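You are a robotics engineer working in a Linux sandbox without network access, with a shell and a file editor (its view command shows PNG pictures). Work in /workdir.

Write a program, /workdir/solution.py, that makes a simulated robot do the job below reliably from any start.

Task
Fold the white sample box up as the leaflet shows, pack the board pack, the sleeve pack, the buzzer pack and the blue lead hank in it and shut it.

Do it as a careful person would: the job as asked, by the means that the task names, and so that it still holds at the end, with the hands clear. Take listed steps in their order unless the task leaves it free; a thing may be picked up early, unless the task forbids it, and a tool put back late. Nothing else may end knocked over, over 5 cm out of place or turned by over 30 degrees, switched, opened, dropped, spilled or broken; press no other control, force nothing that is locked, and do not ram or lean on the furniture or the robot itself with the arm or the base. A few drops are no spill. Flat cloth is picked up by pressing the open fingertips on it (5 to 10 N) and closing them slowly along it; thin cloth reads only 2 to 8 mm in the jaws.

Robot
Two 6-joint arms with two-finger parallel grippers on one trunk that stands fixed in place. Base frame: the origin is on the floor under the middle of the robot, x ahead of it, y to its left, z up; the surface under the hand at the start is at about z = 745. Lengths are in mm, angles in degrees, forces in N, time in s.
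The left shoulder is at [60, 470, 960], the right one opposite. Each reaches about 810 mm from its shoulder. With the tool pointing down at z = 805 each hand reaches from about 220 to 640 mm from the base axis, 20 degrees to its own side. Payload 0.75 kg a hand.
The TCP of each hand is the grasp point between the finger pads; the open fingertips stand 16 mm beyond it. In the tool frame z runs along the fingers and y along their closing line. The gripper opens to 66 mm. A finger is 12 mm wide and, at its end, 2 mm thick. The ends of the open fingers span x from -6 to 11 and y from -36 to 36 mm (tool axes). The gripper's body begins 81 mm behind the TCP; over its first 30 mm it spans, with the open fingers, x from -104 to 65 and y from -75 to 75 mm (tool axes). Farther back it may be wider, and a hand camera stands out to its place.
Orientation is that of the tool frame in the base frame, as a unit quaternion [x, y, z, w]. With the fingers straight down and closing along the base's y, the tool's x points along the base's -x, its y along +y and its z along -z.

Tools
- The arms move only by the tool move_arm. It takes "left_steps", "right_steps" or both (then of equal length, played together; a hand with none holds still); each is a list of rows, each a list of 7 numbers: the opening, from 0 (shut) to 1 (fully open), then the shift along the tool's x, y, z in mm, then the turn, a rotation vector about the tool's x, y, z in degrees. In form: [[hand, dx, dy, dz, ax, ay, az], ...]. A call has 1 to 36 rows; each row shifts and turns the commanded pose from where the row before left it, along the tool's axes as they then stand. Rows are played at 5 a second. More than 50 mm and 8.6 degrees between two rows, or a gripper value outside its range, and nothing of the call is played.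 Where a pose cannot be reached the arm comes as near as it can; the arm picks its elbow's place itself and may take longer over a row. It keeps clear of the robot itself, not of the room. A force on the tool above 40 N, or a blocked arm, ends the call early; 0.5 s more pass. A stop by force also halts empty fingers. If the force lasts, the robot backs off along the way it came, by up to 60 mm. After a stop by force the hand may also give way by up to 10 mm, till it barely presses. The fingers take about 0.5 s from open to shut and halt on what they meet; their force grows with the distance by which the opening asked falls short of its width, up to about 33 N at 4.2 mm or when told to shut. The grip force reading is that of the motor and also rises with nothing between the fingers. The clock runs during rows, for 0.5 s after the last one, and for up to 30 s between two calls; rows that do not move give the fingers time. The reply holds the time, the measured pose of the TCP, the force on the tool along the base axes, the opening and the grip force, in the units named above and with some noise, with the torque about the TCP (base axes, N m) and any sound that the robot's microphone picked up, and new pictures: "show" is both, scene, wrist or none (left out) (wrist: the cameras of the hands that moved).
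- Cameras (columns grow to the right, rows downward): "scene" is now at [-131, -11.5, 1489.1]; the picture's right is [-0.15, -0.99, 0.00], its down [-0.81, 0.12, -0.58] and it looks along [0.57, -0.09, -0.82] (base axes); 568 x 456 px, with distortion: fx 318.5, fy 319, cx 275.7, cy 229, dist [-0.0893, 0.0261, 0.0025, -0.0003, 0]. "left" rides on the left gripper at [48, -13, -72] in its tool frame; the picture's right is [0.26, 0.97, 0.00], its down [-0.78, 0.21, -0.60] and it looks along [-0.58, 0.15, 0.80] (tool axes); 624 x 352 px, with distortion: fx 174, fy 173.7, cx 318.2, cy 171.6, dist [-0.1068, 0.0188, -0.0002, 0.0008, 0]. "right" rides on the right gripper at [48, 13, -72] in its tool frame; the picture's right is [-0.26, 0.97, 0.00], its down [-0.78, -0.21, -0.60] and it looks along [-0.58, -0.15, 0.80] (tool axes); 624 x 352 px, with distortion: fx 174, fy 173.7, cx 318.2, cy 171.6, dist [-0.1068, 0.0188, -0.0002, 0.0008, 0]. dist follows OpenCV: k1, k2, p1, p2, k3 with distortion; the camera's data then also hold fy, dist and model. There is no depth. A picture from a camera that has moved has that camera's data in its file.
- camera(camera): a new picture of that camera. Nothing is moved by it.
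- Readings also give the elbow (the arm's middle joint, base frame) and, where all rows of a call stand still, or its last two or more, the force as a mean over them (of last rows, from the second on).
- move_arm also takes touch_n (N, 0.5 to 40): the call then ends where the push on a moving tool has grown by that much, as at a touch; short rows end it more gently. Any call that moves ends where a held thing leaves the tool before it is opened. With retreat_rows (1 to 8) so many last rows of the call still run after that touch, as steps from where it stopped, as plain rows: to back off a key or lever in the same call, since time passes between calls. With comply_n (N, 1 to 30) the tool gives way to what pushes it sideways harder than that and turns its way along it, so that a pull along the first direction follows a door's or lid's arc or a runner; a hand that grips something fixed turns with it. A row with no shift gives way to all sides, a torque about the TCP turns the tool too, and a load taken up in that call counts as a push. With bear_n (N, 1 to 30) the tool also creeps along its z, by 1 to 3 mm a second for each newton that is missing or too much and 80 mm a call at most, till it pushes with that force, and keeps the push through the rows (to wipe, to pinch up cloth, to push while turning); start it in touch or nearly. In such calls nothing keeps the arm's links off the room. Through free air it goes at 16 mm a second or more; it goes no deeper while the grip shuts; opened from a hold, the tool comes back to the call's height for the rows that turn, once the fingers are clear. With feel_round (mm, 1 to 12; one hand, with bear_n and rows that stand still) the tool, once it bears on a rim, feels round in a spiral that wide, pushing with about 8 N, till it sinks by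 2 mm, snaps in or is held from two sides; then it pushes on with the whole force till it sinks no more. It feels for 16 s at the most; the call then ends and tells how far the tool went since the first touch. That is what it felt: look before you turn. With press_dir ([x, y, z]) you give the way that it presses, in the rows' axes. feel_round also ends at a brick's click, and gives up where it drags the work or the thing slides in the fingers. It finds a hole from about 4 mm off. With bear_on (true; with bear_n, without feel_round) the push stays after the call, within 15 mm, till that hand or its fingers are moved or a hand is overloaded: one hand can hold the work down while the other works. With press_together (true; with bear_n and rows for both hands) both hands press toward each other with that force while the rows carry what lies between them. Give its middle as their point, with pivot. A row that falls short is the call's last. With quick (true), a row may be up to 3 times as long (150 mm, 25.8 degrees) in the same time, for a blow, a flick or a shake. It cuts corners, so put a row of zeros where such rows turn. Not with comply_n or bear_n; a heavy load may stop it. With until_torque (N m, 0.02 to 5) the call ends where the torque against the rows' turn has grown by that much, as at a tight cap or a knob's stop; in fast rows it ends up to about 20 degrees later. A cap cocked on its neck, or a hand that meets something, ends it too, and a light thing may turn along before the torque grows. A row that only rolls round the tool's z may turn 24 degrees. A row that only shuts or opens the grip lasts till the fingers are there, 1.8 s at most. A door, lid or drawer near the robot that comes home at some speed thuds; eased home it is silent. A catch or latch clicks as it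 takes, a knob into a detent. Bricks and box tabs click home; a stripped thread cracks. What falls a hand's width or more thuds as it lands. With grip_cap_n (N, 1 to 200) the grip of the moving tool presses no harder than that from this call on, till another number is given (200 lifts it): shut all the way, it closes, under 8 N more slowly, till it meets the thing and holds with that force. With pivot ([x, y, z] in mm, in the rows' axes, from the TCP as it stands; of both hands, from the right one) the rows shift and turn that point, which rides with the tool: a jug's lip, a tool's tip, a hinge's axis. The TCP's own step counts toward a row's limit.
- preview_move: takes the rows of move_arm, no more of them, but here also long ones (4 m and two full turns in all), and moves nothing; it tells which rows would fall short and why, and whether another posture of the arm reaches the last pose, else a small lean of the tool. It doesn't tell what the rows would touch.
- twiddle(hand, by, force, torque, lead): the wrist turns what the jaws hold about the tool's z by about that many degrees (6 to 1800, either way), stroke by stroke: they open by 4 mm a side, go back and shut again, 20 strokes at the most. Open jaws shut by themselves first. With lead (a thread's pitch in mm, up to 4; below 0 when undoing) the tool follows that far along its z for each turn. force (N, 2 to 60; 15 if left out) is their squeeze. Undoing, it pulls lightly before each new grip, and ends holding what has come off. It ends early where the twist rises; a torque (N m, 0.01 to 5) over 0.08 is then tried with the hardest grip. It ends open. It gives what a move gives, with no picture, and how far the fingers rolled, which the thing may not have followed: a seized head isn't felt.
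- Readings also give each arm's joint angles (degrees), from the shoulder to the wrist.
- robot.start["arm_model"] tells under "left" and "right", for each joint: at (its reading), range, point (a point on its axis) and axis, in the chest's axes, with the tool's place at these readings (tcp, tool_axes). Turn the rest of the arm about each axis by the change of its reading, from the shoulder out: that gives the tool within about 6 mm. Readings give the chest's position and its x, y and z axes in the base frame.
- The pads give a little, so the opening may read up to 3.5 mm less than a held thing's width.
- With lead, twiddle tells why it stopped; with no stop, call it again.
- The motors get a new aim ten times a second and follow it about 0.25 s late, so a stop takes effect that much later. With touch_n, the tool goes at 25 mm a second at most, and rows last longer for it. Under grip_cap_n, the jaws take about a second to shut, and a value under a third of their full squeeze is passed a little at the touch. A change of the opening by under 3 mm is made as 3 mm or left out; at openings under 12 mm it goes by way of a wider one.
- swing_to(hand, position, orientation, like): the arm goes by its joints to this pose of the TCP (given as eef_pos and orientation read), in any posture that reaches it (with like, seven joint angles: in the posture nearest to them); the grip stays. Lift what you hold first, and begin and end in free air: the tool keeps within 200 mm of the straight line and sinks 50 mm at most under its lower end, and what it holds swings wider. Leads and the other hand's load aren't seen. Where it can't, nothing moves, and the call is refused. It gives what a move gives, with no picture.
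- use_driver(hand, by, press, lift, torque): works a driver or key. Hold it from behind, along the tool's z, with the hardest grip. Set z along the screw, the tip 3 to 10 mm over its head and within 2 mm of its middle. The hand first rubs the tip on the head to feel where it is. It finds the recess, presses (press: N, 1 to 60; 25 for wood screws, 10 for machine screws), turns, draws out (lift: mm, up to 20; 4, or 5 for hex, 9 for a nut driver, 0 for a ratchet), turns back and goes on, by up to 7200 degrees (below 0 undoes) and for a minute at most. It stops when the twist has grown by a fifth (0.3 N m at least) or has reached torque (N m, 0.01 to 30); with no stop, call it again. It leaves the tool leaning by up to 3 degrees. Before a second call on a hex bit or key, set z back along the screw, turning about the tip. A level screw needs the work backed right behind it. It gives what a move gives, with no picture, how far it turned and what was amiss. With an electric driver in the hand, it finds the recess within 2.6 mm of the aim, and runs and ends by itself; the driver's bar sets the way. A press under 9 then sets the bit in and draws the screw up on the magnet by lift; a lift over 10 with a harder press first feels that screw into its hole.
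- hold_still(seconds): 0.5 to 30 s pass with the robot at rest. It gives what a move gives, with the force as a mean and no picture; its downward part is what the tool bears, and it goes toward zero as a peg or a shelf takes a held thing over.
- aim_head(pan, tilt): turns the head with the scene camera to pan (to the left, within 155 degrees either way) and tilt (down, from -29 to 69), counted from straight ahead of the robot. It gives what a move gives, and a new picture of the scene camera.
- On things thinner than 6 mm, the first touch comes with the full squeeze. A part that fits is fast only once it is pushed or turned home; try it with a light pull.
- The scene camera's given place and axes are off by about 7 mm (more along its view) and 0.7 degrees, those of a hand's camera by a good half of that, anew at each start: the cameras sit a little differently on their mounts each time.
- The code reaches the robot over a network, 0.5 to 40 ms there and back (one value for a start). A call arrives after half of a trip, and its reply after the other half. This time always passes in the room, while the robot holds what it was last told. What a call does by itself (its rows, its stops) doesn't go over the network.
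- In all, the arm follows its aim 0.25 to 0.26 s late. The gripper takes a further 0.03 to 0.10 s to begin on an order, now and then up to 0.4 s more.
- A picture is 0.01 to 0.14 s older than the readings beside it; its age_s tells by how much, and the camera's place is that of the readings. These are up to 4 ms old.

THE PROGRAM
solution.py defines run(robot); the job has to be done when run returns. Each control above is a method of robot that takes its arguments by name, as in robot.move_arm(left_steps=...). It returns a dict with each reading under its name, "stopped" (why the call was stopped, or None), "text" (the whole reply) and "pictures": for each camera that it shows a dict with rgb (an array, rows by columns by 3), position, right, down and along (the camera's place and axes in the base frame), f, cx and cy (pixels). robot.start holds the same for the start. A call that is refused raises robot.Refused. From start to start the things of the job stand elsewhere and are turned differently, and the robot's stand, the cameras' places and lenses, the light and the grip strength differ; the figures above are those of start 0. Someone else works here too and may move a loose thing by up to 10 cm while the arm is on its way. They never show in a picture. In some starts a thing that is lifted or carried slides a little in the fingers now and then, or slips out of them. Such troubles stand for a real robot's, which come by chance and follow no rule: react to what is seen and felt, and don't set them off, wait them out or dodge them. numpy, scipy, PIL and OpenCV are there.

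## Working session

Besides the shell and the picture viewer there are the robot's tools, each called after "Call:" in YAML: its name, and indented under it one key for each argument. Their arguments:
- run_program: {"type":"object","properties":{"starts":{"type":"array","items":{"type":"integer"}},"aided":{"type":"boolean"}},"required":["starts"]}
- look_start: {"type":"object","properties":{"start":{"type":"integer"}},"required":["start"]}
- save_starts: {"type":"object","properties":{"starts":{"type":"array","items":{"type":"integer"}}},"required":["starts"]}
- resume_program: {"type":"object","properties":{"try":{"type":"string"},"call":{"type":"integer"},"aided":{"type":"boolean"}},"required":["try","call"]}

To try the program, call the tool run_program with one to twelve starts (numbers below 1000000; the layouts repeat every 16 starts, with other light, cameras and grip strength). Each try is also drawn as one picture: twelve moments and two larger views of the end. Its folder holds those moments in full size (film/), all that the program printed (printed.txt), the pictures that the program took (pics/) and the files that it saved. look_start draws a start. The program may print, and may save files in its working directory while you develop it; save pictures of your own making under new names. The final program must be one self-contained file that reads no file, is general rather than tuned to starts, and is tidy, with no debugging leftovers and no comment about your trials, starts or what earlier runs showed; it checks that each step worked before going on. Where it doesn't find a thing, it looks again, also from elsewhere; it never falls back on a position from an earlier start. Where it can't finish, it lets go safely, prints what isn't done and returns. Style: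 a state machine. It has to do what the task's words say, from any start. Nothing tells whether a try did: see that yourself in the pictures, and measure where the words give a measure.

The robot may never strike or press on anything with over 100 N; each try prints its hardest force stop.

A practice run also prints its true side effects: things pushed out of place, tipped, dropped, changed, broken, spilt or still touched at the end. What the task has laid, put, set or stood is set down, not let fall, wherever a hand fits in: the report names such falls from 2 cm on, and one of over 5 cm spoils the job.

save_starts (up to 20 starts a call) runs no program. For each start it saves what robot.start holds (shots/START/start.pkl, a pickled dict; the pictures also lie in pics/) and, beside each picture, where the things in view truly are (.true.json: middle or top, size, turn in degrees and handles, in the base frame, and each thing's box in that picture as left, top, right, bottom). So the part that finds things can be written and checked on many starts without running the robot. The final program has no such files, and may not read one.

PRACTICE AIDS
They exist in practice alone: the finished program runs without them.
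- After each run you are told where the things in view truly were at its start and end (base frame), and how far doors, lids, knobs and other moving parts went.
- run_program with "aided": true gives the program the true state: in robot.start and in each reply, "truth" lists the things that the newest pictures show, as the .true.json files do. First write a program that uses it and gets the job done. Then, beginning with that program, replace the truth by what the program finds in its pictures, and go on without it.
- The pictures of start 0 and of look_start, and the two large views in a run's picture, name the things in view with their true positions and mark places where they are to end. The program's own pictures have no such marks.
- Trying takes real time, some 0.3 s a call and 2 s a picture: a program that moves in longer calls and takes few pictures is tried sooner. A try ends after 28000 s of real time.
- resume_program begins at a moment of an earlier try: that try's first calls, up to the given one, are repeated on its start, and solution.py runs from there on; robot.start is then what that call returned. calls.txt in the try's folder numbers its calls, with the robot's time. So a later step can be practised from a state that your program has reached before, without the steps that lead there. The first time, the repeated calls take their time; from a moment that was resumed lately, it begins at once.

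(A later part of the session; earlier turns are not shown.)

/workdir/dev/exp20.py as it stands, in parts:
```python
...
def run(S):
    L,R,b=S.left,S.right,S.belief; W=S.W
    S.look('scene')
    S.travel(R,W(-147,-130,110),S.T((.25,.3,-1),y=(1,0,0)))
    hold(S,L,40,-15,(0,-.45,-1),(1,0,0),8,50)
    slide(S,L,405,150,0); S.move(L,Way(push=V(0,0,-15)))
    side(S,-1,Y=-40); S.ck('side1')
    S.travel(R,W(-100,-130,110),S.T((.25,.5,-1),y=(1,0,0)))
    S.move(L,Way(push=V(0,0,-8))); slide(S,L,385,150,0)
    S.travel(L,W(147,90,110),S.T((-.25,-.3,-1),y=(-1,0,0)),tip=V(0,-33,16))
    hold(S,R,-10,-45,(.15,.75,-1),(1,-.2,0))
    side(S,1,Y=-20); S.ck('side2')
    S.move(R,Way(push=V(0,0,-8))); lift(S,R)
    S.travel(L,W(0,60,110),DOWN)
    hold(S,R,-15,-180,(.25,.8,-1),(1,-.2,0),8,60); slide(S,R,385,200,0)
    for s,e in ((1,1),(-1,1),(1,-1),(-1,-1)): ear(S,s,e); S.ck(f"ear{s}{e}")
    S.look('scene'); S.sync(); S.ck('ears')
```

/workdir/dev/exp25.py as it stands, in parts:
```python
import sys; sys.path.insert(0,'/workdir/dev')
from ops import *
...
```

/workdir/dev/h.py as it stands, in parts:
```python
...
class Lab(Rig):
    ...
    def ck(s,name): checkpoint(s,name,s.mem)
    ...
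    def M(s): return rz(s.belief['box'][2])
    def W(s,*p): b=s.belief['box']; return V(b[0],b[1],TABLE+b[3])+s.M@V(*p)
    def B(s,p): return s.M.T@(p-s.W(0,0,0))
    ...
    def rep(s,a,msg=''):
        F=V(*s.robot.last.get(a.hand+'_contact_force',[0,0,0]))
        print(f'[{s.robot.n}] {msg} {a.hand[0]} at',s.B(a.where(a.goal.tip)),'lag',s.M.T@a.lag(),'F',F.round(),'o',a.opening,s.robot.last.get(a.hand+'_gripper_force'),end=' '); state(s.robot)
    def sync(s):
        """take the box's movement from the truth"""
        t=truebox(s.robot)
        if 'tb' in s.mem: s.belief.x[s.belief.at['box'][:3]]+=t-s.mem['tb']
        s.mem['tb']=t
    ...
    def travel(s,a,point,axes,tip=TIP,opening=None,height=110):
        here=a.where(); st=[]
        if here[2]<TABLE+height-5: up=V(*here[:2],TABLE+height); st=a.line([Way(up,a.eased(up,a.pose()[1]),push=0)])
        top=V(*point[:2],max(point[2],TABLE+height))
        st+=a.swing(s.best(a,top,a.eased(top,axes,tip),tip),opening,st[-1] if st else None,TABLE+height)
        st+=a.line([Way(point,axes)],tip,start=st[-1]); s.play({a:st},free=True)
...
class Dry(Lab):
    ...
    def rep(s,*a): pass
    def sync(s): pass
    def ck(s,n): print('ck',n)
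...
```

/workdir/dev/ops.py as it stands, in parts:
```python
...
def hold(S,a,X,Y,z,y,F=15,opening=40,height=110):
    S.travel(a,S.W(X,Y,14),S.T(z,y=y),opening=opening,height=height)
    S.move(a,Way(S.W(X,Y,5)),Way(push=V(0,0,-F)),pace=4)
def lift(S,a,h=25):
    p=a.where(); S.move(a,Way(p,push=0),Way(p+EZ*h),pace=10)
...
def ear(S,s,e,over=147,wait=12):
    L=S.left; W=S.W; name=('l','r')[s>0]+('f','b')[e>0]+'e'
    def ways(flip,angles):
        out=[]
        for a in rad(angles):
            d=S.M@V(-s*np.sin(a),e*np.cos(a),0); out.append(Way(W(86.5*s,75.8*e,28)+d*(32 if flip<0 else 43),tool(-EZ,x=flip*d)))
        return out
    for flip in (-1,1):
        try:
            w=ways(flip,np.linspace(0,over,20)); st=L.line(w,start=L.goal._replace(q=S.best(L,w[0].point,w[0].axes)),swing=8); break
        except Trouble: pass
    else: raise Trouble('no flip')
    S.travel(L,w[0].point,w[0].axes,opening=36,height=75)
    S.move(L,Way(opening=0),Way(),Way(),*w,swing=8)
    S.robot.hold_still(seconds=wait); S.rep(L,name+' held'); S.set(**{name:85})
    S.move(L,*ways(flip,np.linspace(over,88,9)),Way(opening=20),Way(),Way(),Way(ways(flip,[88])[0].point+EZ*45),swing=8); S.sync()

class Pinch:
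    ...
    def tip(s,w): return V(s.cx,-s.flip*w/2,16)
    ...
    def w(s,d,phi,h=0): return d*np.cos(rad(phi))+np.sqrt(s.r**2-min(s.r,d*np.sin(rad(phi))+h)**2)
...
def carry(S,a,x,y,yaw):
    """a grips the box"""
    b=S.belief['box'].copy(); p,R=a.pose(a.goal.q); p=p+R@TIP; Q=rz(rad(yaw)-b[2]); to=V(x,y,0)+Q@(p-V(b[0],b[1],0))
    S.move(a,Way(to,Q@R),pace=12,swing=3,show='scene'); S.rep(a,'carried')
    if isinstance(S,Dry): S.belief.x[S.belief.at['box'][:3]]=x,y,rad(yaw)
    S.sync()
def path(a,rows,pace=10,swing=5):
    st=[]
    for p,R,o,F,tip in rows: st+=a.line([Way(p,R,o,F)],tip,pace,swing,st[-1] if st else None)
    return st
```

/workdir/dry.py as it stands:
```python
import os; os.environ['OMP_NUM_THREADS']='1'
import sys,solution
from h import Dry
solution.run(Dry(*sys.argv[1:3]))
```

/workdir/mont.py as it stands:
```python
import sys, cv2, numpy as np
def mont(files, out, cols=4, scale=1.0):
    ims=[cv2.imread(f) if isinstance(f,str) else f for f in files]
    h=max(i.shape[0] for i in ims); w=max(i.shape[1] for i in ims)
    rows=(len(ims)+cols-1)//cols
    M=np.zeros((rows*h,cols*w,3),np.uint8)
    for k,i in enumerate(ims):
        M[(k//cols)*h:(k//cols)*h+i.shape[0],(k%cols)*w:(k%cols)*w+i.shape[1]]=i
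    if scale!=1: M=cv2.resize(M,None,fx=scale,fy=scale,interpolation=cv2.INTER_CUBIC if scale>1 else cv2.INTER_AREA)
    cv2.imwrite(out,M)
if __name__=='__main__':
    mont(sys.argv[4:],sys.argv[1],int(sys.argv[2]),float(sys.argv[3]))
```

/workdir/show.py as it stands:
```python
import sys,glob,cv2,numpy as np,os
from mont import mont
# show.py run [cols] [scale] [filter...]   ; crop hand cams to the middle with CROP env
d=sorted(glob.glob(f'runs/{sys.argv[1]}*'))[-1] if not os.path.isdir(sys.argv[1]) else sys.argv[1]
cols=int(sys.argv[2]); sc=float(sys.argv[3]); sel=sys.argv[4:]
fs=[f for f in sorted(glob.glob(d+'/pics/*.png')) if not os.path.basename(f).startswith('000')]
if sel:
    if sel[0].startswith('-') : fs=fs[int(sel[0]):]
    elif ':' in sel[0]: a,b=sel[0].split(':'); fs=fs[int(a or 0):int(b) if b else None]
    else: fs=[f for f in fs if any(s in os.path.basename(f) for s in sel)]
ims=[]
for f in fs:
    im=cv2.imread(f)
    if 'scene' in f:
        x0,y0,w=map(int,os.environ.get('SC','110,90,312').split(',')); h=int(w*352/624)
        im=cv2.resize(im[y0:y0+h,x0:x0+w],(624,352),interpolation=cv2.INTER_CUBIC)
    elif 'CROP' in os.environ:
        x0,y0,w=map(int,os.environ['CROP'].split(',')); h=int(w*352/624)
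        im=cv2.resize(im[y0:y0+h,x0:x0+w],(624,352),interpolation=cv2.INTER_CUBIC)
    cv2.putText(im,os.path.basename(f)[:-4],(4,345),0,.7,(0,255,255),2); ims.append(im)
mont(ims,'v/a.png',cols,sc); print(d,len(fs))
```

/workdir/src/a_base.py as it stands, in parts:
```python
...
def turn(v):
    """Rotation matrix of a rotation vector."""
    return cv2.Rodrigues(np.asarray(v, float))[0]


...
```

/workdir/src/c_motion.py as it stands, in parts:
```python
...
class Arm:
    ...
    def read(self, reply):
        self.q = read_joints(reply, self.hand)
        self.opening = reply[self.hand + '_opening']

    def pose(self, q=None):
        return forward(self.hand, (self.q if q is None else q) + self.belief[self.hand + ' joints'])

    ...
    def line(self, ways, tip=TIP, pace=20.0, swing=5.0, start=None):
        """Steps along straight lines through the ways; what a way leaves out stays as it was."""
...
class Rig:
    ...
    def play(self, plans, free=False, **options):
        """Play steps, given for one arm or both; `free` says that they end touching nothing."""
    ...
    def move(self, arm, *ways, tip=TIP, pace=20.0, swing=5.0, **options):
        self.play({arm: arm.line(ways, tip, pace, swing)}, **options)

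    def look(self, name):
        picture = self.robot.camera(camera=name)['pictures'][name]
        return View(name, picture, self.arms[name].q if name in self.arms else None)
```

Call:
resume_program:
  try: "030_start9"
  call: 81
  aided: true

```text
start 9: the program ran to its end; ended at 342 s after 18 calls; force stops 0; side effects: kit box left side is still touched; picture: runs/031_start9/film.png
truly, at the start (base frame, mm): white sample box middle [397.0, 111.0, 746.0], turned 10.0 degrees; board pack middle [413.0, -224.0, 755.0], turned -66.0 degrees; white sample box inside top [397.0, 112.0, 748.0], turned 10.0 degrees; sleeve pack middle [294.0, -170.0, 754.0], turned -55.0 degrees; buzzer pack middle [607.0, -235.0, 754.0], turned 80.0 degrees; blue lead hank middle [438.0, -137.0, 755.0], turned 149.0 degrees; white sample box left side middle [287.0, 90.0, 746.0], turned to -0.0 degrees (shut 90.0, open 0.0); white sample box left front ear middle [306.0, -13.0, 746.0], turned to -0.0 degrees (shut 90.0, open 0.0); white sample box left back ear middle [268.0, 193.0, 746.0], turned to 0.0 degrees (shut 90.0, open 0.0); white sample box front wall middle [416.0, 8.0, 746.0], turned to -0.0 degrees (shut 90.0, open 0.0); white sample box wall top middle [421.0, -21.0, 746.0], turned to -0.0 degrees (shut 90.0, open 0.0); white sample box inner wall middle [426.0, -49.0, 746.0], turned to -0.0 degrees (shut 90.0, open 0.0); white sample box back wall middle [378.0, 214.0, 746.0], turned to -0.0 degrees (shut 90.0, open 0.0); white sample box right side middle [507.0, 131.0, 746.0], turned to -0.0 degrees (shut 90.0, open 0.0); white sample box left lid wing middle [260.0, 296.0, 746.0], turned to 0.0 degrees (shut 90.0, open 0.0);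 white sample box right front ear middle [526.0, 28.0, 746.0], turned to -0.0 degrees (shut 90.0, open 0.0)
truly, at the end (base frame, mm): white sample box middle [388.0, 24.0, 746.0], turned 0.0 degrees; board pack middle [419.0, -194.0, 755.0], turned -68.0 degrees; white sample box inside top [388.0, 26.0, 748.0], turned 0.0 degrees; sleeve pack middle [294.0, -170.0, 754.0], turned -55.0 degrees; buzzer pack middle [607.0, -235.0, 754.0], turned 80.0 degrees; blue lead hank middle [438.0, -137.0, 755.0], turned 149.0 degrees; white sample box left side middle [301.0, 24.0, 772.0], turned to 89.5 degrees (shut 90.0, open 0.0); white sample box inner wall middle [389.0, -75.0, 813.0], turned to 59.8 degrees (shut 90.0, open 0.0); white sample box left back ear middle [329.0, 102.0, 772.0], turned to 85.5 degrees (shut 90.0, open 0.0); white sample box wall top middle [389.0, -89.0, 789.0], turned to 14.4 degrees (shut 90.0, open 0.0); white sample box front wall middle [389.0, -71.0, 766.0], turned to 51.0 degrees (shut 90.0, open 0.0); white sample box right front ear middle [451.0, -52.0, 777.0], turned to 87.7 degrees (shut 90.0, open 0.0); white sample box left front ear middle [331.0, -54.0, 772.0], turned to 86.9 degrees (shut 90.0, open 0.0); white sample box back wall middle [387.0, 129.0, 746.0], turned to 0.0 degrees (shut 90.0, open 0.0); white sample box right side middle [480.0, 25.0, 772.0], turned to 78.4 degrees (shut 90.0, open 0.0); white sample box right back ear middle [451.0, 101.0, 777.0], turned to 87.7 degrees (shut 90.0, open 0.0)
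truly, parts that move: white sample box left side turns from 90 (shut) to 0 (open) degrees: -0 at the start, -0 to 91.8 on the way, 89.5 at the end; white sample box left front ear turns from 90 (shut) to 0 (open) degrees: -0 at the start, -0 to 143.2 on the way, 86.9 at the end; white sample box left back ear turns from 90 (shut) to 0 (open) degrees: 0 at the start, 0 to 143.9 on the way, 85.5 at the end; white sample box front wall turns from 90 (shut) to 0 (open) degrees: -0 at the start, -2.8 to 90.5 on the way, 51 at the end; white sample box wall top turns from 90 (shut) to 0 (open) degrees: -0 at the start, -0.3 to 30.8 on the way, 14.4 at the end; white sample box inner wall turns from 90 (shut) to 0 (open) degrees: -0 at the start, -0 to 109.2 on the way, 59.8 at the end; white sample box back wall turns from 90 (shut) to 0 (open) degrees: -0 at the start, -1.1 to 2 on the way, 0 at the end; white sample box right side turns from 90 (shut) to 0 (open) degrees: -0 at the start, -0 to 131.3 on the way, 78.4 at the end
resumed /workdir/runs/030_start9/ck.pkl ears
[84] grip l at [-86.9  25.5  27.5] lag [ 0.4  2.5 -3.5] F [-10.   7.  10.] o 2.0 26.9 | box [360.0, 166.0, 746.0] 10.0 0 ls=90.4 lfe=85.2 lbe=85.6 rs=78.1 rfe=87.6 rbe=88.0
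[85] carried l at [-62.7 -18.5  27.4] lag [-1.3  0.9 -3.4] F [-6.  4.  9.] o 2.0 27.0 | box [388.0, 112.0, 746.0] 1.0 0 ls=90.0 lfe=85.2 lbe?=85.6 rs=78.1 rfe=87.6 rbe=88.0
== checkpoint held: call 86 t=311.2
[88] tilt l at [-88.6  32.5  49.2] lag [-0.2 -0.9 -0.2] F [ 7. -8. -7.] o 2.0 26.9 | box [386.0, 110.0, 763.0] 0.0 6 ls=85.8 lfe=85.2 lbe?=85.6 bw=1.9 rs=78.1 rfe=87.6 rbe=88.0
[89] under r at [  -6.6 -179.9    8.8] lag [-3.4  1.9 -4.8] F [ -9. -13.  12.] o 0.0 21.0 | box [386.0, 112.0, 763.0] 1.0 6 ls=85.9 lfe=85.2 lbe?=85.6 bw=2.0 rs=78.1 rfe=87.6 rbe=88.0
[90] ramp r at [   5.7 -159.6   13.9] lag [-10.7   9.6   1.1] F [ -8. -18.   9.] o 0.0 20.9 | box [389.0, 122.0, 746.0] 4.0 0 ls=91.8 lfe=85.2 lbe?=85.6 fw=0.7 top=22.4 in=17.2 rs=78.1 rfe=87.6 rbe=88.0
[91] up r at [  7.8 -82.2  38.8] lag [ 2.2 -0.8  1.2] F [ -9. -15.   6.] o 0.0 21.0 | box [392.0, 119.0, 746.0] 4.0 0 ls=89.6 lfe=89.1 lbe?=85.6 fw=81.7 top=8.9 in=4.3 rs=78.1 rfe=87.4 rbe=87.9
[93] carried l at [-90.6 -54.8  26.7] lag [-2.4  0.2 -2.7] F [-7. 11.  6.] o 2.0 26.9 | box [386.0, 25.0, 746.0] 0.0 0 ls=89.6 lfe=85.5 lbe?=85.6 fw=36.8 top=9.0 in=4.3 rs=78.1 rfe=87.5 rbe=87.8
[94] again r at [ 11.1 -87.5  37.5] lag [-1.1  4.5  2.5] F [-10. -10.   5.] o 0.0 21.0 | box [387.0, 25.0, 747.0] 0.0 0 ls=89.6 lfe=89.1 lbe?=85.6 fw=82.5 top=9.0 in=4.4 rs=78.1 rfe=87.7 rbe=87.8
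[95] over r at [  8.  -36.9  59.2] lag [ 2.  -3.1 -2.7] F [-11. -11.   6.] o 51.0 1.3 | box [388.0, 27.0, 746.0] 2.0 0 ls=89.3 lfe=89.3 lbe=85.6 fw=86.2 top=30.8 in=63.8 rs=79.5 rfe=88.7 rbe=87.8
[96] down r at [  7.5 -42.3  43.1] lag [  2.5  -5.1 -13.4] F [-6. -1. 16.] o 40.7 2.7 | box [388.0, 25.0, 746.0] 1.0 0 ls=89.0 lfe=89.5 lbe=85.6 fw=89.0 top=18.0 in=97.3 rs=81.1 lw=0.5 rfe=89.4 rbe=87.7
[97] pinch r at [  9.  -67.1  41.8] lag [  1.   -8.7 -24.8] F [ 3.  8. 15.] o 26.0 26.5 | box [389.0, 26.0, 746.0] 1.0 0 ls=89.1 lfe=90.0 lbe=85.6 fw=90.5 top=18.4 in=109.2 rs=82.9 lw?=0.5 rfe=90.9 rbe=87.7
[98] free r at [ 11.2 -75.2  87.3] lag [-1.2 -0.6  2.7] F [-1. -1. -7.] o 25.1 0.1 | box [388.0, 24.0, 746.0] 0.0 0 ls=89.5 lfe=87.0 lbe=85.5 fw=52.0 top=14.4 in=60.7 rs=78.4 lw?=0.5 rfe=87.7 rbe=87.7
== checkpoint front: call 99 t=341.5
```

```bash
cd /workdir && ls runs/031_start9/pics/*.png | xargs -n1 basename | tr '\n' ' '; SC=140,130,220 python3 show.py 031 2 1 -8
```

```text
116_scene.png 119_scene.png 120_right.png 120_scene.png 121_scene.png 122_right.png 122_scene.png 124_scene.png 126_right.png 126_scene.png 127_right.png 127_scene.png 128_right.png 128_scene.png 129_right.png 129_scene.png runs/031_start9 8
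```

View /workdir/v/a.png

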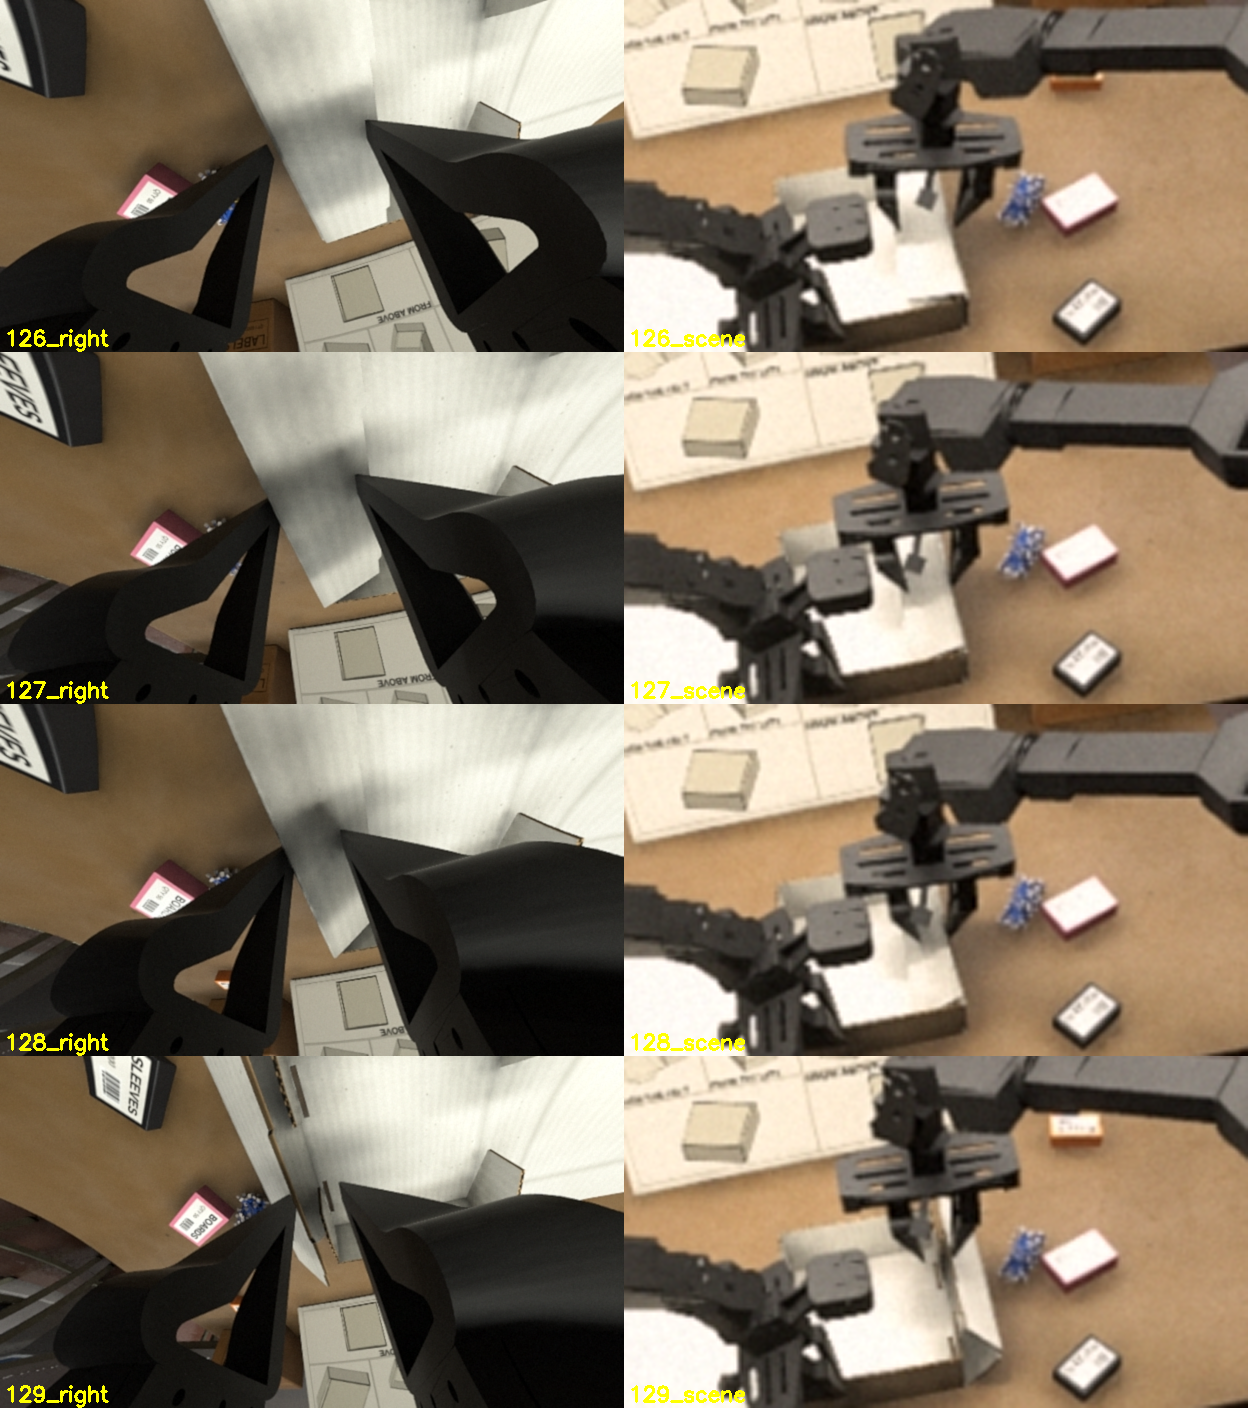

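```bash
cd /workdir && cp solution.py dev/exp31.py
cat > solution.py <<'E'
import sys; sys.path.insert(0,'/workdir/dev')
from ops import *
@guard
def run(S):
    L,R,b=S.left,S.right,S.belief; W=S.W
    S.set(ls=73,rs=78)
    hold(S,R,-15,-180,(.25,.8,-1),(1,-.2,0),12,60)
    for s in (1,-1):
        A=S.T((0,0,-1),y=(-s,0,0)); r=44
        P=lambda a:W(s*(86.5+r*np.cos(rad(a))+3.5*np.sin(rad(a))),10,1.5+r*np.sin(rad(a))-2*np.cos(rad(a)))
        F=lambda a,T:S.M@V(-s*T*np.sin(rad(a)),0,T*np.cos(rad(a)))
        S.travel(L,W(s*118,10,44),A,opening=0)
        S.move(L,*[Way(P(a),push=F(a,a/30)) for a in range(80,131,10)],pace=6); S.rep(L,'130')
        for a,T in ((138,5),(145,6),(152,8),(158,11)):
            S.move(L,Way(P(a),push=F(a,T)),Way(),Way(),show='left' if a==158 else None); S.rep(L,str(a))
        S.robot.hold_still(seconds=20); S.rep(L,'held')
        S.move(L,*[Way(P(a),push=0) for a in range(150,79,-10)],Way(W(s*110,10,80)),pace=10,show='scene'); S.rep(L,'free')
    S.ck('x')
E
python3 dry.py 030 sides
```

```text
  line [7, 4] {'r mount-table': 11}
ck x
```

Call:
resume_program:
  try: "030_start9"
  call: 56
  aided: true

```text
start 9: the program crashed; ended at 199 s after 8 calls; force stops 0; side effects: kit box inner is still touched; kit box right side is still touched; picture: runs/032_start9/film.png
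truly, at the start (base frame, mm): white sample box middle [397.0, 111.0, 746.0], turned 10.0 degrees; board pack middle [413.0, -224.0, 755.0], turned -66.0 degrees; white sample box inside top [397.0, 112.0, 748.0], turned 10.0 degrees; sleeve pack middle [294.0, -170.0, 754.0], turned -55.0 degrees; buzzer pack middle [607.0, -235.0, 754.0], turned 80.0 degrees; blue lead hank middle [438.0, -137.0, 755.0], turned 149.0 degrees; white sample box left side middle [287.0, 90.0, 746.0], turned to -0.0 degrees (shut 90.0, open 0.0); white sample box left front ear middle [306.0, -13.0, 746.0], turned to -0.0 degrees (shut 90.0, open 0.0); white sample box left back ear middle [268.0, 193.0, 746.0], turned to 0.0 degrees (shut 90.0, open 0.0); white sample box front wall middle [416.0, 8.0, 746.0], turned to -0.0 degrees (shut 90.0, open 0.0); white sample box wall top middle [421.0, -21.0, 746.0], turned to -0.0 degrees (shut 90.0, open 0.0); white sample box inner wall middle [426.0, -49.0, 746.0], turned to -0.0 degrees (shut 90.0, open 0.0); white sample box back wall middle [378.0, 214.0, 746.0], turned to -0.0 degrees (shut 90.0, open 0.0); white sample box right side middle [507.0, 131.0, 746.0], turned to -0.0 degrees (shut 90.0, open 0.0); white sample box left lid wing middle [260.0, 296.0, 746.0], turned to 0.0 degrees (shut 90.0, open 0.0); white sample box right front ear middle [526.0, 28.0, 746.0], turned to -0.0 degrees (shut 90.0, open 0.0)
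truly, at the end (base frame, mm): white sample box middle [351.0, 126.0, 746.0], turned 12.0 degrees; board pack middle [413.0, -224.0, 755.0], turned -66.0 degrees; white sample box inside top [351.0, 128.0, 748.0], turned 12.0 degrees; sleeve pack middle [294.0, -170.0, 754.0], turned -55.0 degrees; buzzer pack middle [607.0, -235.0, 754.0], turned 80.0 degrees; blue lead hank middle [438.0, -137.0, 755.0], turned 149.0 degrees; white sample box right side middle [415.0, 140.0, 761.0], turned to 145.3 degrees (shut 90.0, open 0.0); white sample box inner wall middle [384.0, -32.0, 746.0], turned to 0.1 degrees (shut 90.0, open 0.0); white sample box wall top middle [378.0, -4.0, 746.0], turned to -0.1 degrees (shut 90.0, open 0.0); white sample box front wall middle [373.0, 24.0, 746.0], turned to -0.0 degrees (shut 90.0, open 0.0); white sample box right back ear middle [399.0, 241.0, 769.0], turned to -18.6 degrees (shut 90.0, open 0.0); white sample box left front ear middle [280.0, 4.0, 771.0], turned to 0.0 degrees (shut 90.0, open 0.0); white sample box right front ear middle [442.0, 40.0, 769.0], turned to -18.5 degrees (shut 90.0, open 0.0); white sample box back wall middle [329.0, 229.0, 746.0], turned to 0.0 degrees (shut 90.0, open 0.0); white sample box left side middle [259.0, 107.0, 771.0], turned to 72.6 degrees (shut 90.0, open 0.0); white sample box left back ear middle [238.0, 209.0, 771.0], turned to 0.1 degrees (shut 90.0, open 0.0)
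truly, parts that move: white sample box left side turns from 90 (shut) to 0 (open) degrees: -0 at the start, -0 to 73.8 on the way, 72.6 at the end; white sample box left front ear turns from 90 (shut) to 0 (open) degrees: -0 at the start, -0 to -0 on the way, 0 at the end; white sample box left back ear turns from 90 (shut) to 0 (open) degrees: 0 at the start, 0 to 0.1 on the way, 0.1 at the end; white sample box front wall turns from 90 (shut) to 0 (open) degrees: -0 at the start, -0 to 0.4 on the way, -0 at the end; white sample box wall top turns from 90 (shut) to 0 (open) degrees: -0 at the start, -0.1 to -0 on the way, -0.1 at the end; white sample box inner wall turns from 90 (shut) to 0 (open) degrees: -0 at the start, -0 to 0.1 on the way, 0.1 at the end; white sample box back wall turns from 90 (shut) to 0 (open) degrees: -0 at the start, -0 to 0.1 on the way, 0 at the end; white sample box right side turns from 90 (shut) to 0 (open) degrees: -0 at the start, -0 to 145.3 on the way, 145.3 at the end
resumed /workdir/runs/030_start9/ck.pkl sides
[60] 130 l at [53.9  8.2 32.9] lag [7.  1.8 3.6] F [14. -9.  2.] o 0.0 21.4 | box [353.0, 126.0, 746.0] 11.0 0 ls=72.6 rs=137.4 rfe=-1.7 rbe=-1.8
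[61] 138 l at [51.5  8.4 30.9] lag [4.6 1.6 1.5] F [ 9. -4.  5.] o 0.0 20.9 | box [352.0, 126.0, 746.0] 11.0 0 ls=72.6 rs=140.4 rfe=-7.0 rbe=-7.1
[62] 145 l at [49.6  8.6 29.5] lag [ 2.8  1.4 -1.1] F [13. -6.  9.] o 0.0 20.8 | box [351.0, 126.0, 746.0] 12.0 0 ls=72.6 rs=142.9 rfe=-12.5 rbe=-12.7
[63] 152 l at [47.5  8.9 27.7] lag [ 1.8  1.1 -3.7] F [12. -2. 11.] o 0.0 20.8 | box [351.0, 126.0, 746.0] 12.0 0 ls=72.6 rs=145.2 rfe=-18.4 rbe=-18.6
Traceback (most recent call last):
  File "/workdir/dev/h.py", line 179, in run
    try: f(robot if isinstance(robot,Lab) else Lab(robot))
         ~^^^^^^^^^^^^^^^^^^^^^^^^^^^^^^^^^^^^^^^^^^^^^^^^
  File "solution.py", line 15, in run
    S.move(L,Way(P(a),push=F(a,T)),Way(),Way(),show='left' if a==158 else None); S.rep(L,str(a))
    ~~~~~~^^^^^^^^^^^^^^^^^^^^^^^^^^^^^^^^^^^^^^^^^^^^^^^^^^^^^^^^^^^^^^^^^^^^^
  File "/workdir/src/c_motion.py", line 159, in move
    self.play({arm: arm.line(ways, tip, pace, swing)}, **options)
    ~~~~~~~~~^^^^^^^^^^^^^^^^^^^^^^^^^^^^^^^^^^^^^^^^^^^^^^^^^^^^
  File "/workdir/src/c_motion.py", line 142, in play
    reply = self.robot.move_arm(**{arm.hand + '_steps': arm.rows(steps[i:i + 36])
  File "/workdir/dev/h.py", line 20, in g
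    r=f(**{k:v for k,v in a.items() if v is not None}); s.n+=1; return s.took(r)
Refused: show must be both, scene, wrist or none
```

```bash
cd /workdir && sed -i "s/show='left'/show='wrist'/" solution.py && python3 - <<'E'
s=open('/workdir/solution.py').read()
s=s.replace("((138,5),(145,6),(152,8),(158,11))","((152,8),(158,11))+(((162,14),) if s<0 else ())")
s=s.replace("    S.ck('x')","    for s,e in ((1,1),(-1,1),(1,-1),(-1,-1)): ear(S,s,e)\n    lift(S,R,60); S.travel(L,W(0,190,150),DOWN); S.look('scene'); S.sync(); S.rep(L); S.ck('ears')")
open('/workdir/solution.py','w').write(s)
E
python3 dry.py 030 sides
```

```text
  line [7, 4] {'r mount-table': 11}
  line [18, 50] {'l q1 limit': 6}
  line [18, 51] {'l q1 limit': 6}
  line [18, 51] {'l mount-r cam': 2}
  line [19, 6] {'r mount-table': 11}
ck ears
```

Call:
resume_program:
  try: "030_start9"
  call: 56
  aided: true

```text
start 9: the program ran to its end; ended at 264 s after 17 calls; force stops 1, the hardest at 40 N; side effects: kit box inner is still touched; kit box right back ear is still touched; picture: runs/033_start9/film.png
truly, at the start (base frame, mm): white sample box middle [397.0, 111.0, 746.0], turned 10.0 degrees; board pack middle [413.0, -224.0, 755.0], turned -66.0 degrees; white sample box inside top [397.0, 112.0, 748.0], turned 10.0 degrees; sleeve pack middle [294.0, -170.0, 754.0], turned -55.0 degrees; buzzer pack middle [607.0, -235.0, 754.0], turned 80.0 degrees; blue lead hank middle [438.0, -137.0, 755.0], turned 149.0 degrees; white sample box left side middle [287.0, 90.0, 746.0], turned to -0.0 degrees (shut 90.0, open 0.0); white sample box left front ear middle [306.0, -13.0, 746.0], turned to -0.0 degrees (shut 90.0, open 0.0); white sample box left back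 ear middle [268.0, 193.0, 746.0], turned to 0.0 degrees (shut 90.0, open 0.0); white sample box front wall middle [416.0, 8.0, 746.0], turned to -0.0 degrees (shut 90.0, open 0.0); white sample box wall top middle [421.0, -21.0, 746.0], turned to -0.0 degrees (shut 90.0, open 0.0); white sample box inner wall middle [426.0, -49.0, 746.0], turned to -0.0 degrees (shut 90.0, open 0.0); white sample box back wall middle [378.0, 214.0, 746.0], turned to -0.0 degrees (shut 90.0, open 0.0); white sample box right side middle [507.0, 131.0, 746.0], turned to -0.0 degrees (shut 90.0, open 0.0); white sample box left lid wing middle [260.0, 296.0, 746.0], turned to 0.0 degrees (shut 90.0, open 0.0); white sample box right front ear middle [526.0, 28.0, 746.0], turned to -0.0 degrees (shut 90.0, open 0.0)
truly, at the end (base frame, mm): white sample box middle [360.0, 123.0, 746.0], turned 9.0 degrees; board pack middle [413.0, -224.0, 755.0], turned -66.0 degrees; white sample box inside top [359.0, 125.0, 748.0], turned 9.0 degrees; sleeve pack middle [294.0, -170.0, 754.0], turned -55.0 degrees; buzzer pack middle [607.0, -235.0, 754.0], turned 80.0 degrees; blue lead hank middle [438.0, -137.0, 755.0], turned 149.0 degrees; white sample box inner wall middle [386.0, -37.0, 746.0], turned to 0.1 degrees (shut 90.0, open 0.0); white sample box right back ear middle [411.0, 231.0, 771.0], turned to 37.1 degrees (shut 90.0, open 0.0); white sample box wall top middle [382.0, -9.0, 746.0], turned to -0.1 degrees (shut 90.0, open 0.0); white sample box back wall middle [343.0, 227.0, 746.0], turned to 0.0 degrees (shut 90.0, open 0.0); white sample box front wall middle [377.0, 20.0, 747.0], turned to -0.0 degrees (shut 90.0, open 0.0); white sample box left front ear middle [285.0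, 4.0, 771.0], turned to 0.0 degrees (shut 90.0, open 0.0); white sample box lid middle [327.0, 325.0, 747.0], turned to 0.2 degrees (shut 90.0, open 0.0); white sample box right side middle [444.0, 137.0, 772.0], turned to 93.2 degrees (shut 90.0, open 0.0); white sample box right lid wing middle [426.0, 344.0, 747.0], turned to 0.1 degrees (shut 90.0, open 0.0); white sample box left back ear middle [251.0, 211.0, 771.0], turned to 0.1 degrees (shut 90.0, open 0.0)
truly, parts that move: white sample box left side turns from 90 (shut) to 0 (open) degrees: -0 at the start, -0 to 76.2 on the way, 74.6 at the end; white sample box left front ear turns from 90 (shut) to 0 (open) degrees: -0 at the start, -0 to -0 on the way, 0 at the end; white sample box left back ear turns from 90 (shut) to 0 (open) degrees: 0 at the start, 0 to 0.1 on the way, 0.1 at the end; white sample box front wall turns from 90 (shut) to 0 (open) degrees: -0 at the start, -0.9 to 0.1 on the way, -0 at the end; white sample box wall top turns from 90 (shut) to 0 (open) degrees: -0 at the start, -0.3 to 0.1 on the way, -0.1 at the end; white sample box inner wall turns from 90 (shut) to 0 (open) degrees: -0 at the start, -0 to 0.6 on the way, 0.1 at the end; white sample box back wall turns from 90 (shut) to 0 (open) degrees: -0 at the start, -0 to 0.3 on the way, 0 at the end; white sample box right side turns from 90 (shut) to 0 (open) degrees: -0 at the start, -0 to 159.7 on the way, 93.2 at the end
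resumed /workdir/runs/030_start9/ck.pkl sides
[60] 130 l at [54.3  8.6 32.9] lag [6.6 1.4 3.6] F [13. -8.  2.] o 0.0 21.3 | box [353.0, 126.0, 746.0] 11.0 0 ls=72.6 rs=137.0 rfe=-1.5 rbe=-1.6
[61] 152 l at [51.   8.5 29.5] lag [-1.7  1.5 -5.5] F [14. -5. 12.] o 0.0 21.0 | box [352.0, 126.0, 746.0] 11.0 0 ls=72.6 rs=141.9 rfe=-8.9 rbe=-8.9
[62] 158 l at [48.   8.9 27.4] lag [-0.9  1.1 -7.5] F [13. -3. 17.] o 0.0 20.8 | box [351.0, 126.0, 746.0] 12.0 0 ls=72.6 rs=145.3 rfe=-17.4 rbe=-17.5
[63] held l at [48.   8.9 27.4] lag [-0.9  1.1 -7.5] F [5. 0. 9.] o 0.0 21.3 | box [347.0, 126.0, 746.0] 13.0 0 ls=72.6 rs=159.7 rfe=-69.0 rbe=-69.4
[64] free l at [109.3   9.2  80.7] lag [ 0.7  0.8 -0.7] F [-0. -0. -7.] o 0.0 20.9 | box [347.0, 126.0, 747.0] 13.0 0 ls=72.6 rs=95.1 rfe=-37.5 rbe=-37.8
[66] 130 l at [-51.7  12.6  35.8] lag [-9.2 -2.6  0.7] F [-7. 10.  4.] o 0.0 21.0 | box [350.0, 126.0, 747.0] 12.0 0 ls=76.2 rs=95.1 rfe=-37.5 rbe=-37.7
[67] 152 l at [-41.   17.   19.4] lag [-8.3 -7.   4.6] F [-3.  3.  5.] o 0.0 21.1 | box [350.0, 126.0, 747.0] 12.0 0 ls=74.6 rs=95.1 rfe=-37.5 rbe=-37.7
[68] 158 l at [-37.8  18.4  13.7] lag [-9.2 -8.4  6.1] F [-3.  3.  4.] o 0.0 21.0 | box [350.0, 126.0, 747.0] 12.0 0 ls=74.6 rs=95.1 rfe=-37.5 rbe=-37.7
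[69] 162 l at [-37.3  20.9   9.3] lag [ -8.5 -10.9   7.7] F [-3.  3.  4.] o 0.0 21.2 | box [350.0, 126.0, 747.0] 12.0 0 ls=74.6 rs=95.1 rfe=-37.5 rbe=-37.7
[70] held l at [-37.3  20.9   9.3] lag [ -8.5 -10.9   7.7] F [-2.  2.  3.] o 0.0 22.2 | box [350.0, 126.0, 747.0] 12.0 0 ls=74.6 rs=95.1 rfe=-37.5 rbe=-37.7
[71] free l at [-110.1    8.7   79. ] lag [0.1 1.3 1. ] F [ 1.  0. -8.] o 0.0 21.0 | box [350.0, 126.0, 747.0] 12.0 0 ls=74.6 rs=95.1 rfe=-37.5 rbe?=-37.7
TROUBLE a move ended early: stopped in row 14 (left hand): the force on the tool passed its limit at 40 N (the readings are from after the stop); the commanded pose is now the measured one
[('h.py', 179), ('solution.py', 18), ('ops.py', 51), ('c_motion.py', 159), ('c_motion.py', 153)]
```

```bash
cd /workdir && tail -3 runs/033_start9/calls.txt | cut -c1-700; python3 -c "
import cv2,glob
from mont import mont
f=sorted(glob.glob('runs/033_start9/film/*.png'))
ims=[cv2.imread(x) for x in f[-2:]]; print(ims[0].shape)
mont([cv2.resize(i[60:330,40:400],None,fx=2,fy=2) for i in ims[-1:]],'v/a.png',1,1)"
```

```text
71 258.6 s move_arm
72 261.2 s move_arm
73 264.5 s move_arm
(400, 640, 3)
```

View /workdir/v/a.png

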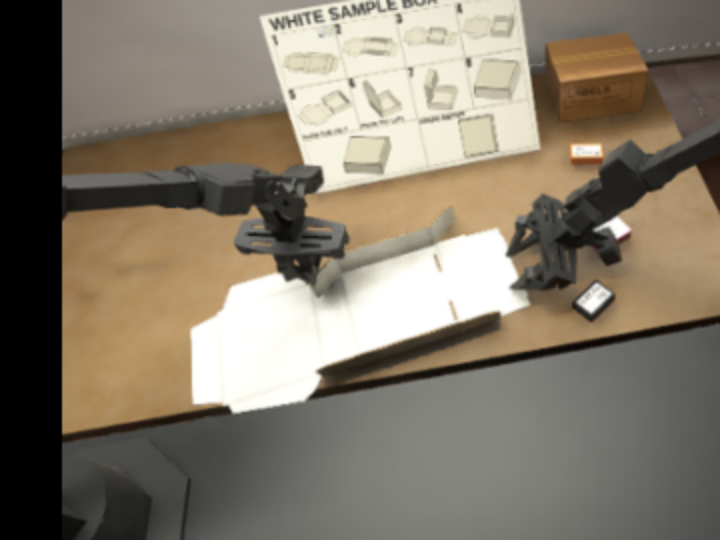

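```bash
cd /workdir && python3 - <<'E'
s=open('dev/ops.py').read()
s=s.replace("S.travel(L,w[0].point,w[0].axes,opening=36,height=75)","w0=ways(flip,[-8])[0]; S.travel(L,w0.point,w0.axes,opening=56,height=75)")
s=s.replace("S.move(L,Way(opening=0),Way(),Way(),*w,swing=8)","S.move(L,Way(opening=0),Way(),Way(),Way(),*w,swing=8)")
s+='''
def overfold(S,s,over=153,wait=22,flip=None,be=.1):
    L=S.left; W=S.W; r=36; flip=flip or s
    P=lambda a:W(s*(86.5+r*np.cos(rad(a))+1.5*np.sin(rad(a))),10,1.5+r*np.sin(rad(a))-1.5*np.cos(rad(a)))
    F=lambda a,T:S.M@V(-s*T*np.sin(rad(a)),0,T*np.cos(rad(a)))
    g=np.arcsin((S.B(P(over))[2]-3)/68)
    A=lambda g:S.T((s*np.sin(g),-be,-np.cos(g)),y=(flip*s,0,0)); tip=V(0,33*flip,16)
    S.travel(L,W(s*122,10,30),A(0),tip=tip,opening=66,height=70)
    S.move(L,Way(P(70)),*[Way(P(a),A(g*min(1,(a-70)/50)),push=F(a,a/35)) for a in range(80,131,10)],Way(P(140),push=F(140,5)),Way(P(over),push=F(160,9)),Way(push=F(165,14)),Way(),Way(),tip=tip,pace=6); S.rep(L,'over')
    S.robot.hold_still(seconds=wait); S.rep(L,'held')
    S.move(L,*[Way(P(a),push=0) for a in range(150,79,-10)],Way(W(s*110,10,80),A(0)),tip=tip,pace=10,show='scene'); S.rep(L,'free'); S.sync()
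    S.set(**{'rs' if s>0 else 'ls':90})
def front(S,X=10):
    L,R,b=S.left,S.right,S.belief; W=S.W
    p,A=L.pose(L.goal.q); p=p+A@TIP
    lean=lambda g:S.T((0,np.sin(rad(g)),-np.cos(rad(g))),x=(-1,0,0))
    S.travel(R,W(-10,-200,14),lean(40),opening=0,height=70)
    S.move(L,Way(p+EZ*30,turn(S.M@EX*rad(-5))@A),pace=8)
    S.move(R,Way(W(-10,-182,10)),pace=8); S.rep(R,'under')
    S.play({R:R.line([Way(W(-10,-170,18)),Way(W(-5,-150,30))],pace=4),L:L.line([Way(p,A)],pace=4)}); S.rep(R,'ramp')
    S.move(R,Way(W(0,-125,36)),Way(W(10,-105,40)),Way(W(10,-83,40),push=S.M@V(0,3,0)),pace=8); S.rep(R,'up')
    S.move(R,Way(W(10,-200,40),push=0),Way(W(10,-300,80))); carry(S,L,385,25,0)
def roll(S,X=10):
    L,R,b=S.left,S.right,S.belief; W=S.W
    lean=lambda g:S.T((0,np.sin(rad(g)),-np.cos(rad(g))),x=(-1,0,0))
    S.move(R,Way(W(X,-160,40)),Way(W(X,-125,30)),Way(W(X,-83,40)),pace=10); S.rep(R,'again')
    def at(th,r,g,w,F=4):
        t=rad(th); n=V(0,np.cos(t),-np.sin(t))
        return W(X,-76+r*np.sin(t),52+r*np.cos(t))-S.M@n*4.5,lean(g),w,S.M@n*F,V(0,w/2,16)
    S.play({R:path(R,[at(0,15,40,0),at(15,30,40,0),at(35,36,30,0),at(60,36,20,20),at(75,36,12,40),at(90,36,8,50)],8)}); S.rep(R,'over')
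    S.play({R:path(R,[at(105,36,4,50,5),at(120,36,0,47,6),at(135,36,0,40,7)],8)}); S.rep(R,'down')
    S.play({R:path(R,[at(150,36,0,30,5),at(165,36,0,20,2),(W(X,-75.8,17),lean(0),0,0,TIP)]+[(None,None,0,0,TIP)]*3,8)},show='both'); S.rep(R,'pinch')
    S.move(R,Way(opening=25),Way(),Way(),Way(W(X,-75.8,90)),show='both'); S.rep(R,'free')
'''
open('dev/ops.py','w').write(s)
E
cat > solution.py <<'E'
import sys; sys.path.insert(0,'/workdir/dev')
from ops import *
@guard
def run(S):
    L,R,b=S.left,S.right,S.belief; W=S.W
    S.set(ls=73,rs=78)
    S.travel(L,W(90,0,24),S.T((0,0,-1),y=(1,0,0)),opening=44,height=70); S.move(L,Way(opening=0),Way(),Way(),Way(W(86.5,0,24))); carry(S,L,375,170,0)
    S.move(L,Way(opening=40),Way(),Way(),Way(W(90,0,90)))
    hold(S,R,-15,-180,(.25,.8,-1),(1,-.2,0),10,60)
    overfold(S,1); overfold(S,-1); S.ck('over')
    for s,e in ((1,1),(-1,1),(1,-1),(-1,-1)): ear(S,s,e)
    lift(S,R,60); S.travel(R,V(330,-200,900),DOWN)
    A=S.T((0,-.5,-1),x=(0,1,0))
    S.travel(L,W(-88,50,65),A,opening=44)
    S.move(L,Way(W(-88,28,26)),Way(opening=0),Way(),Way(),Way(W(-86.5,28,26)),pace=10); S.rep(L,'grip')
    carry(S,L,385,125,0); S.ck('held')
    front(S); S.ck('up'); roll(S); S.ck('front')
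E
python3 dry.py 030 sides
```

```text
  line [9, 4] {'r mount-table': 11}
ck over
  line [11, 51] {'l mount-r cam': 2}
  line [12, 6] {'r mount-table': 11}
ck held
ck up
ck front
```

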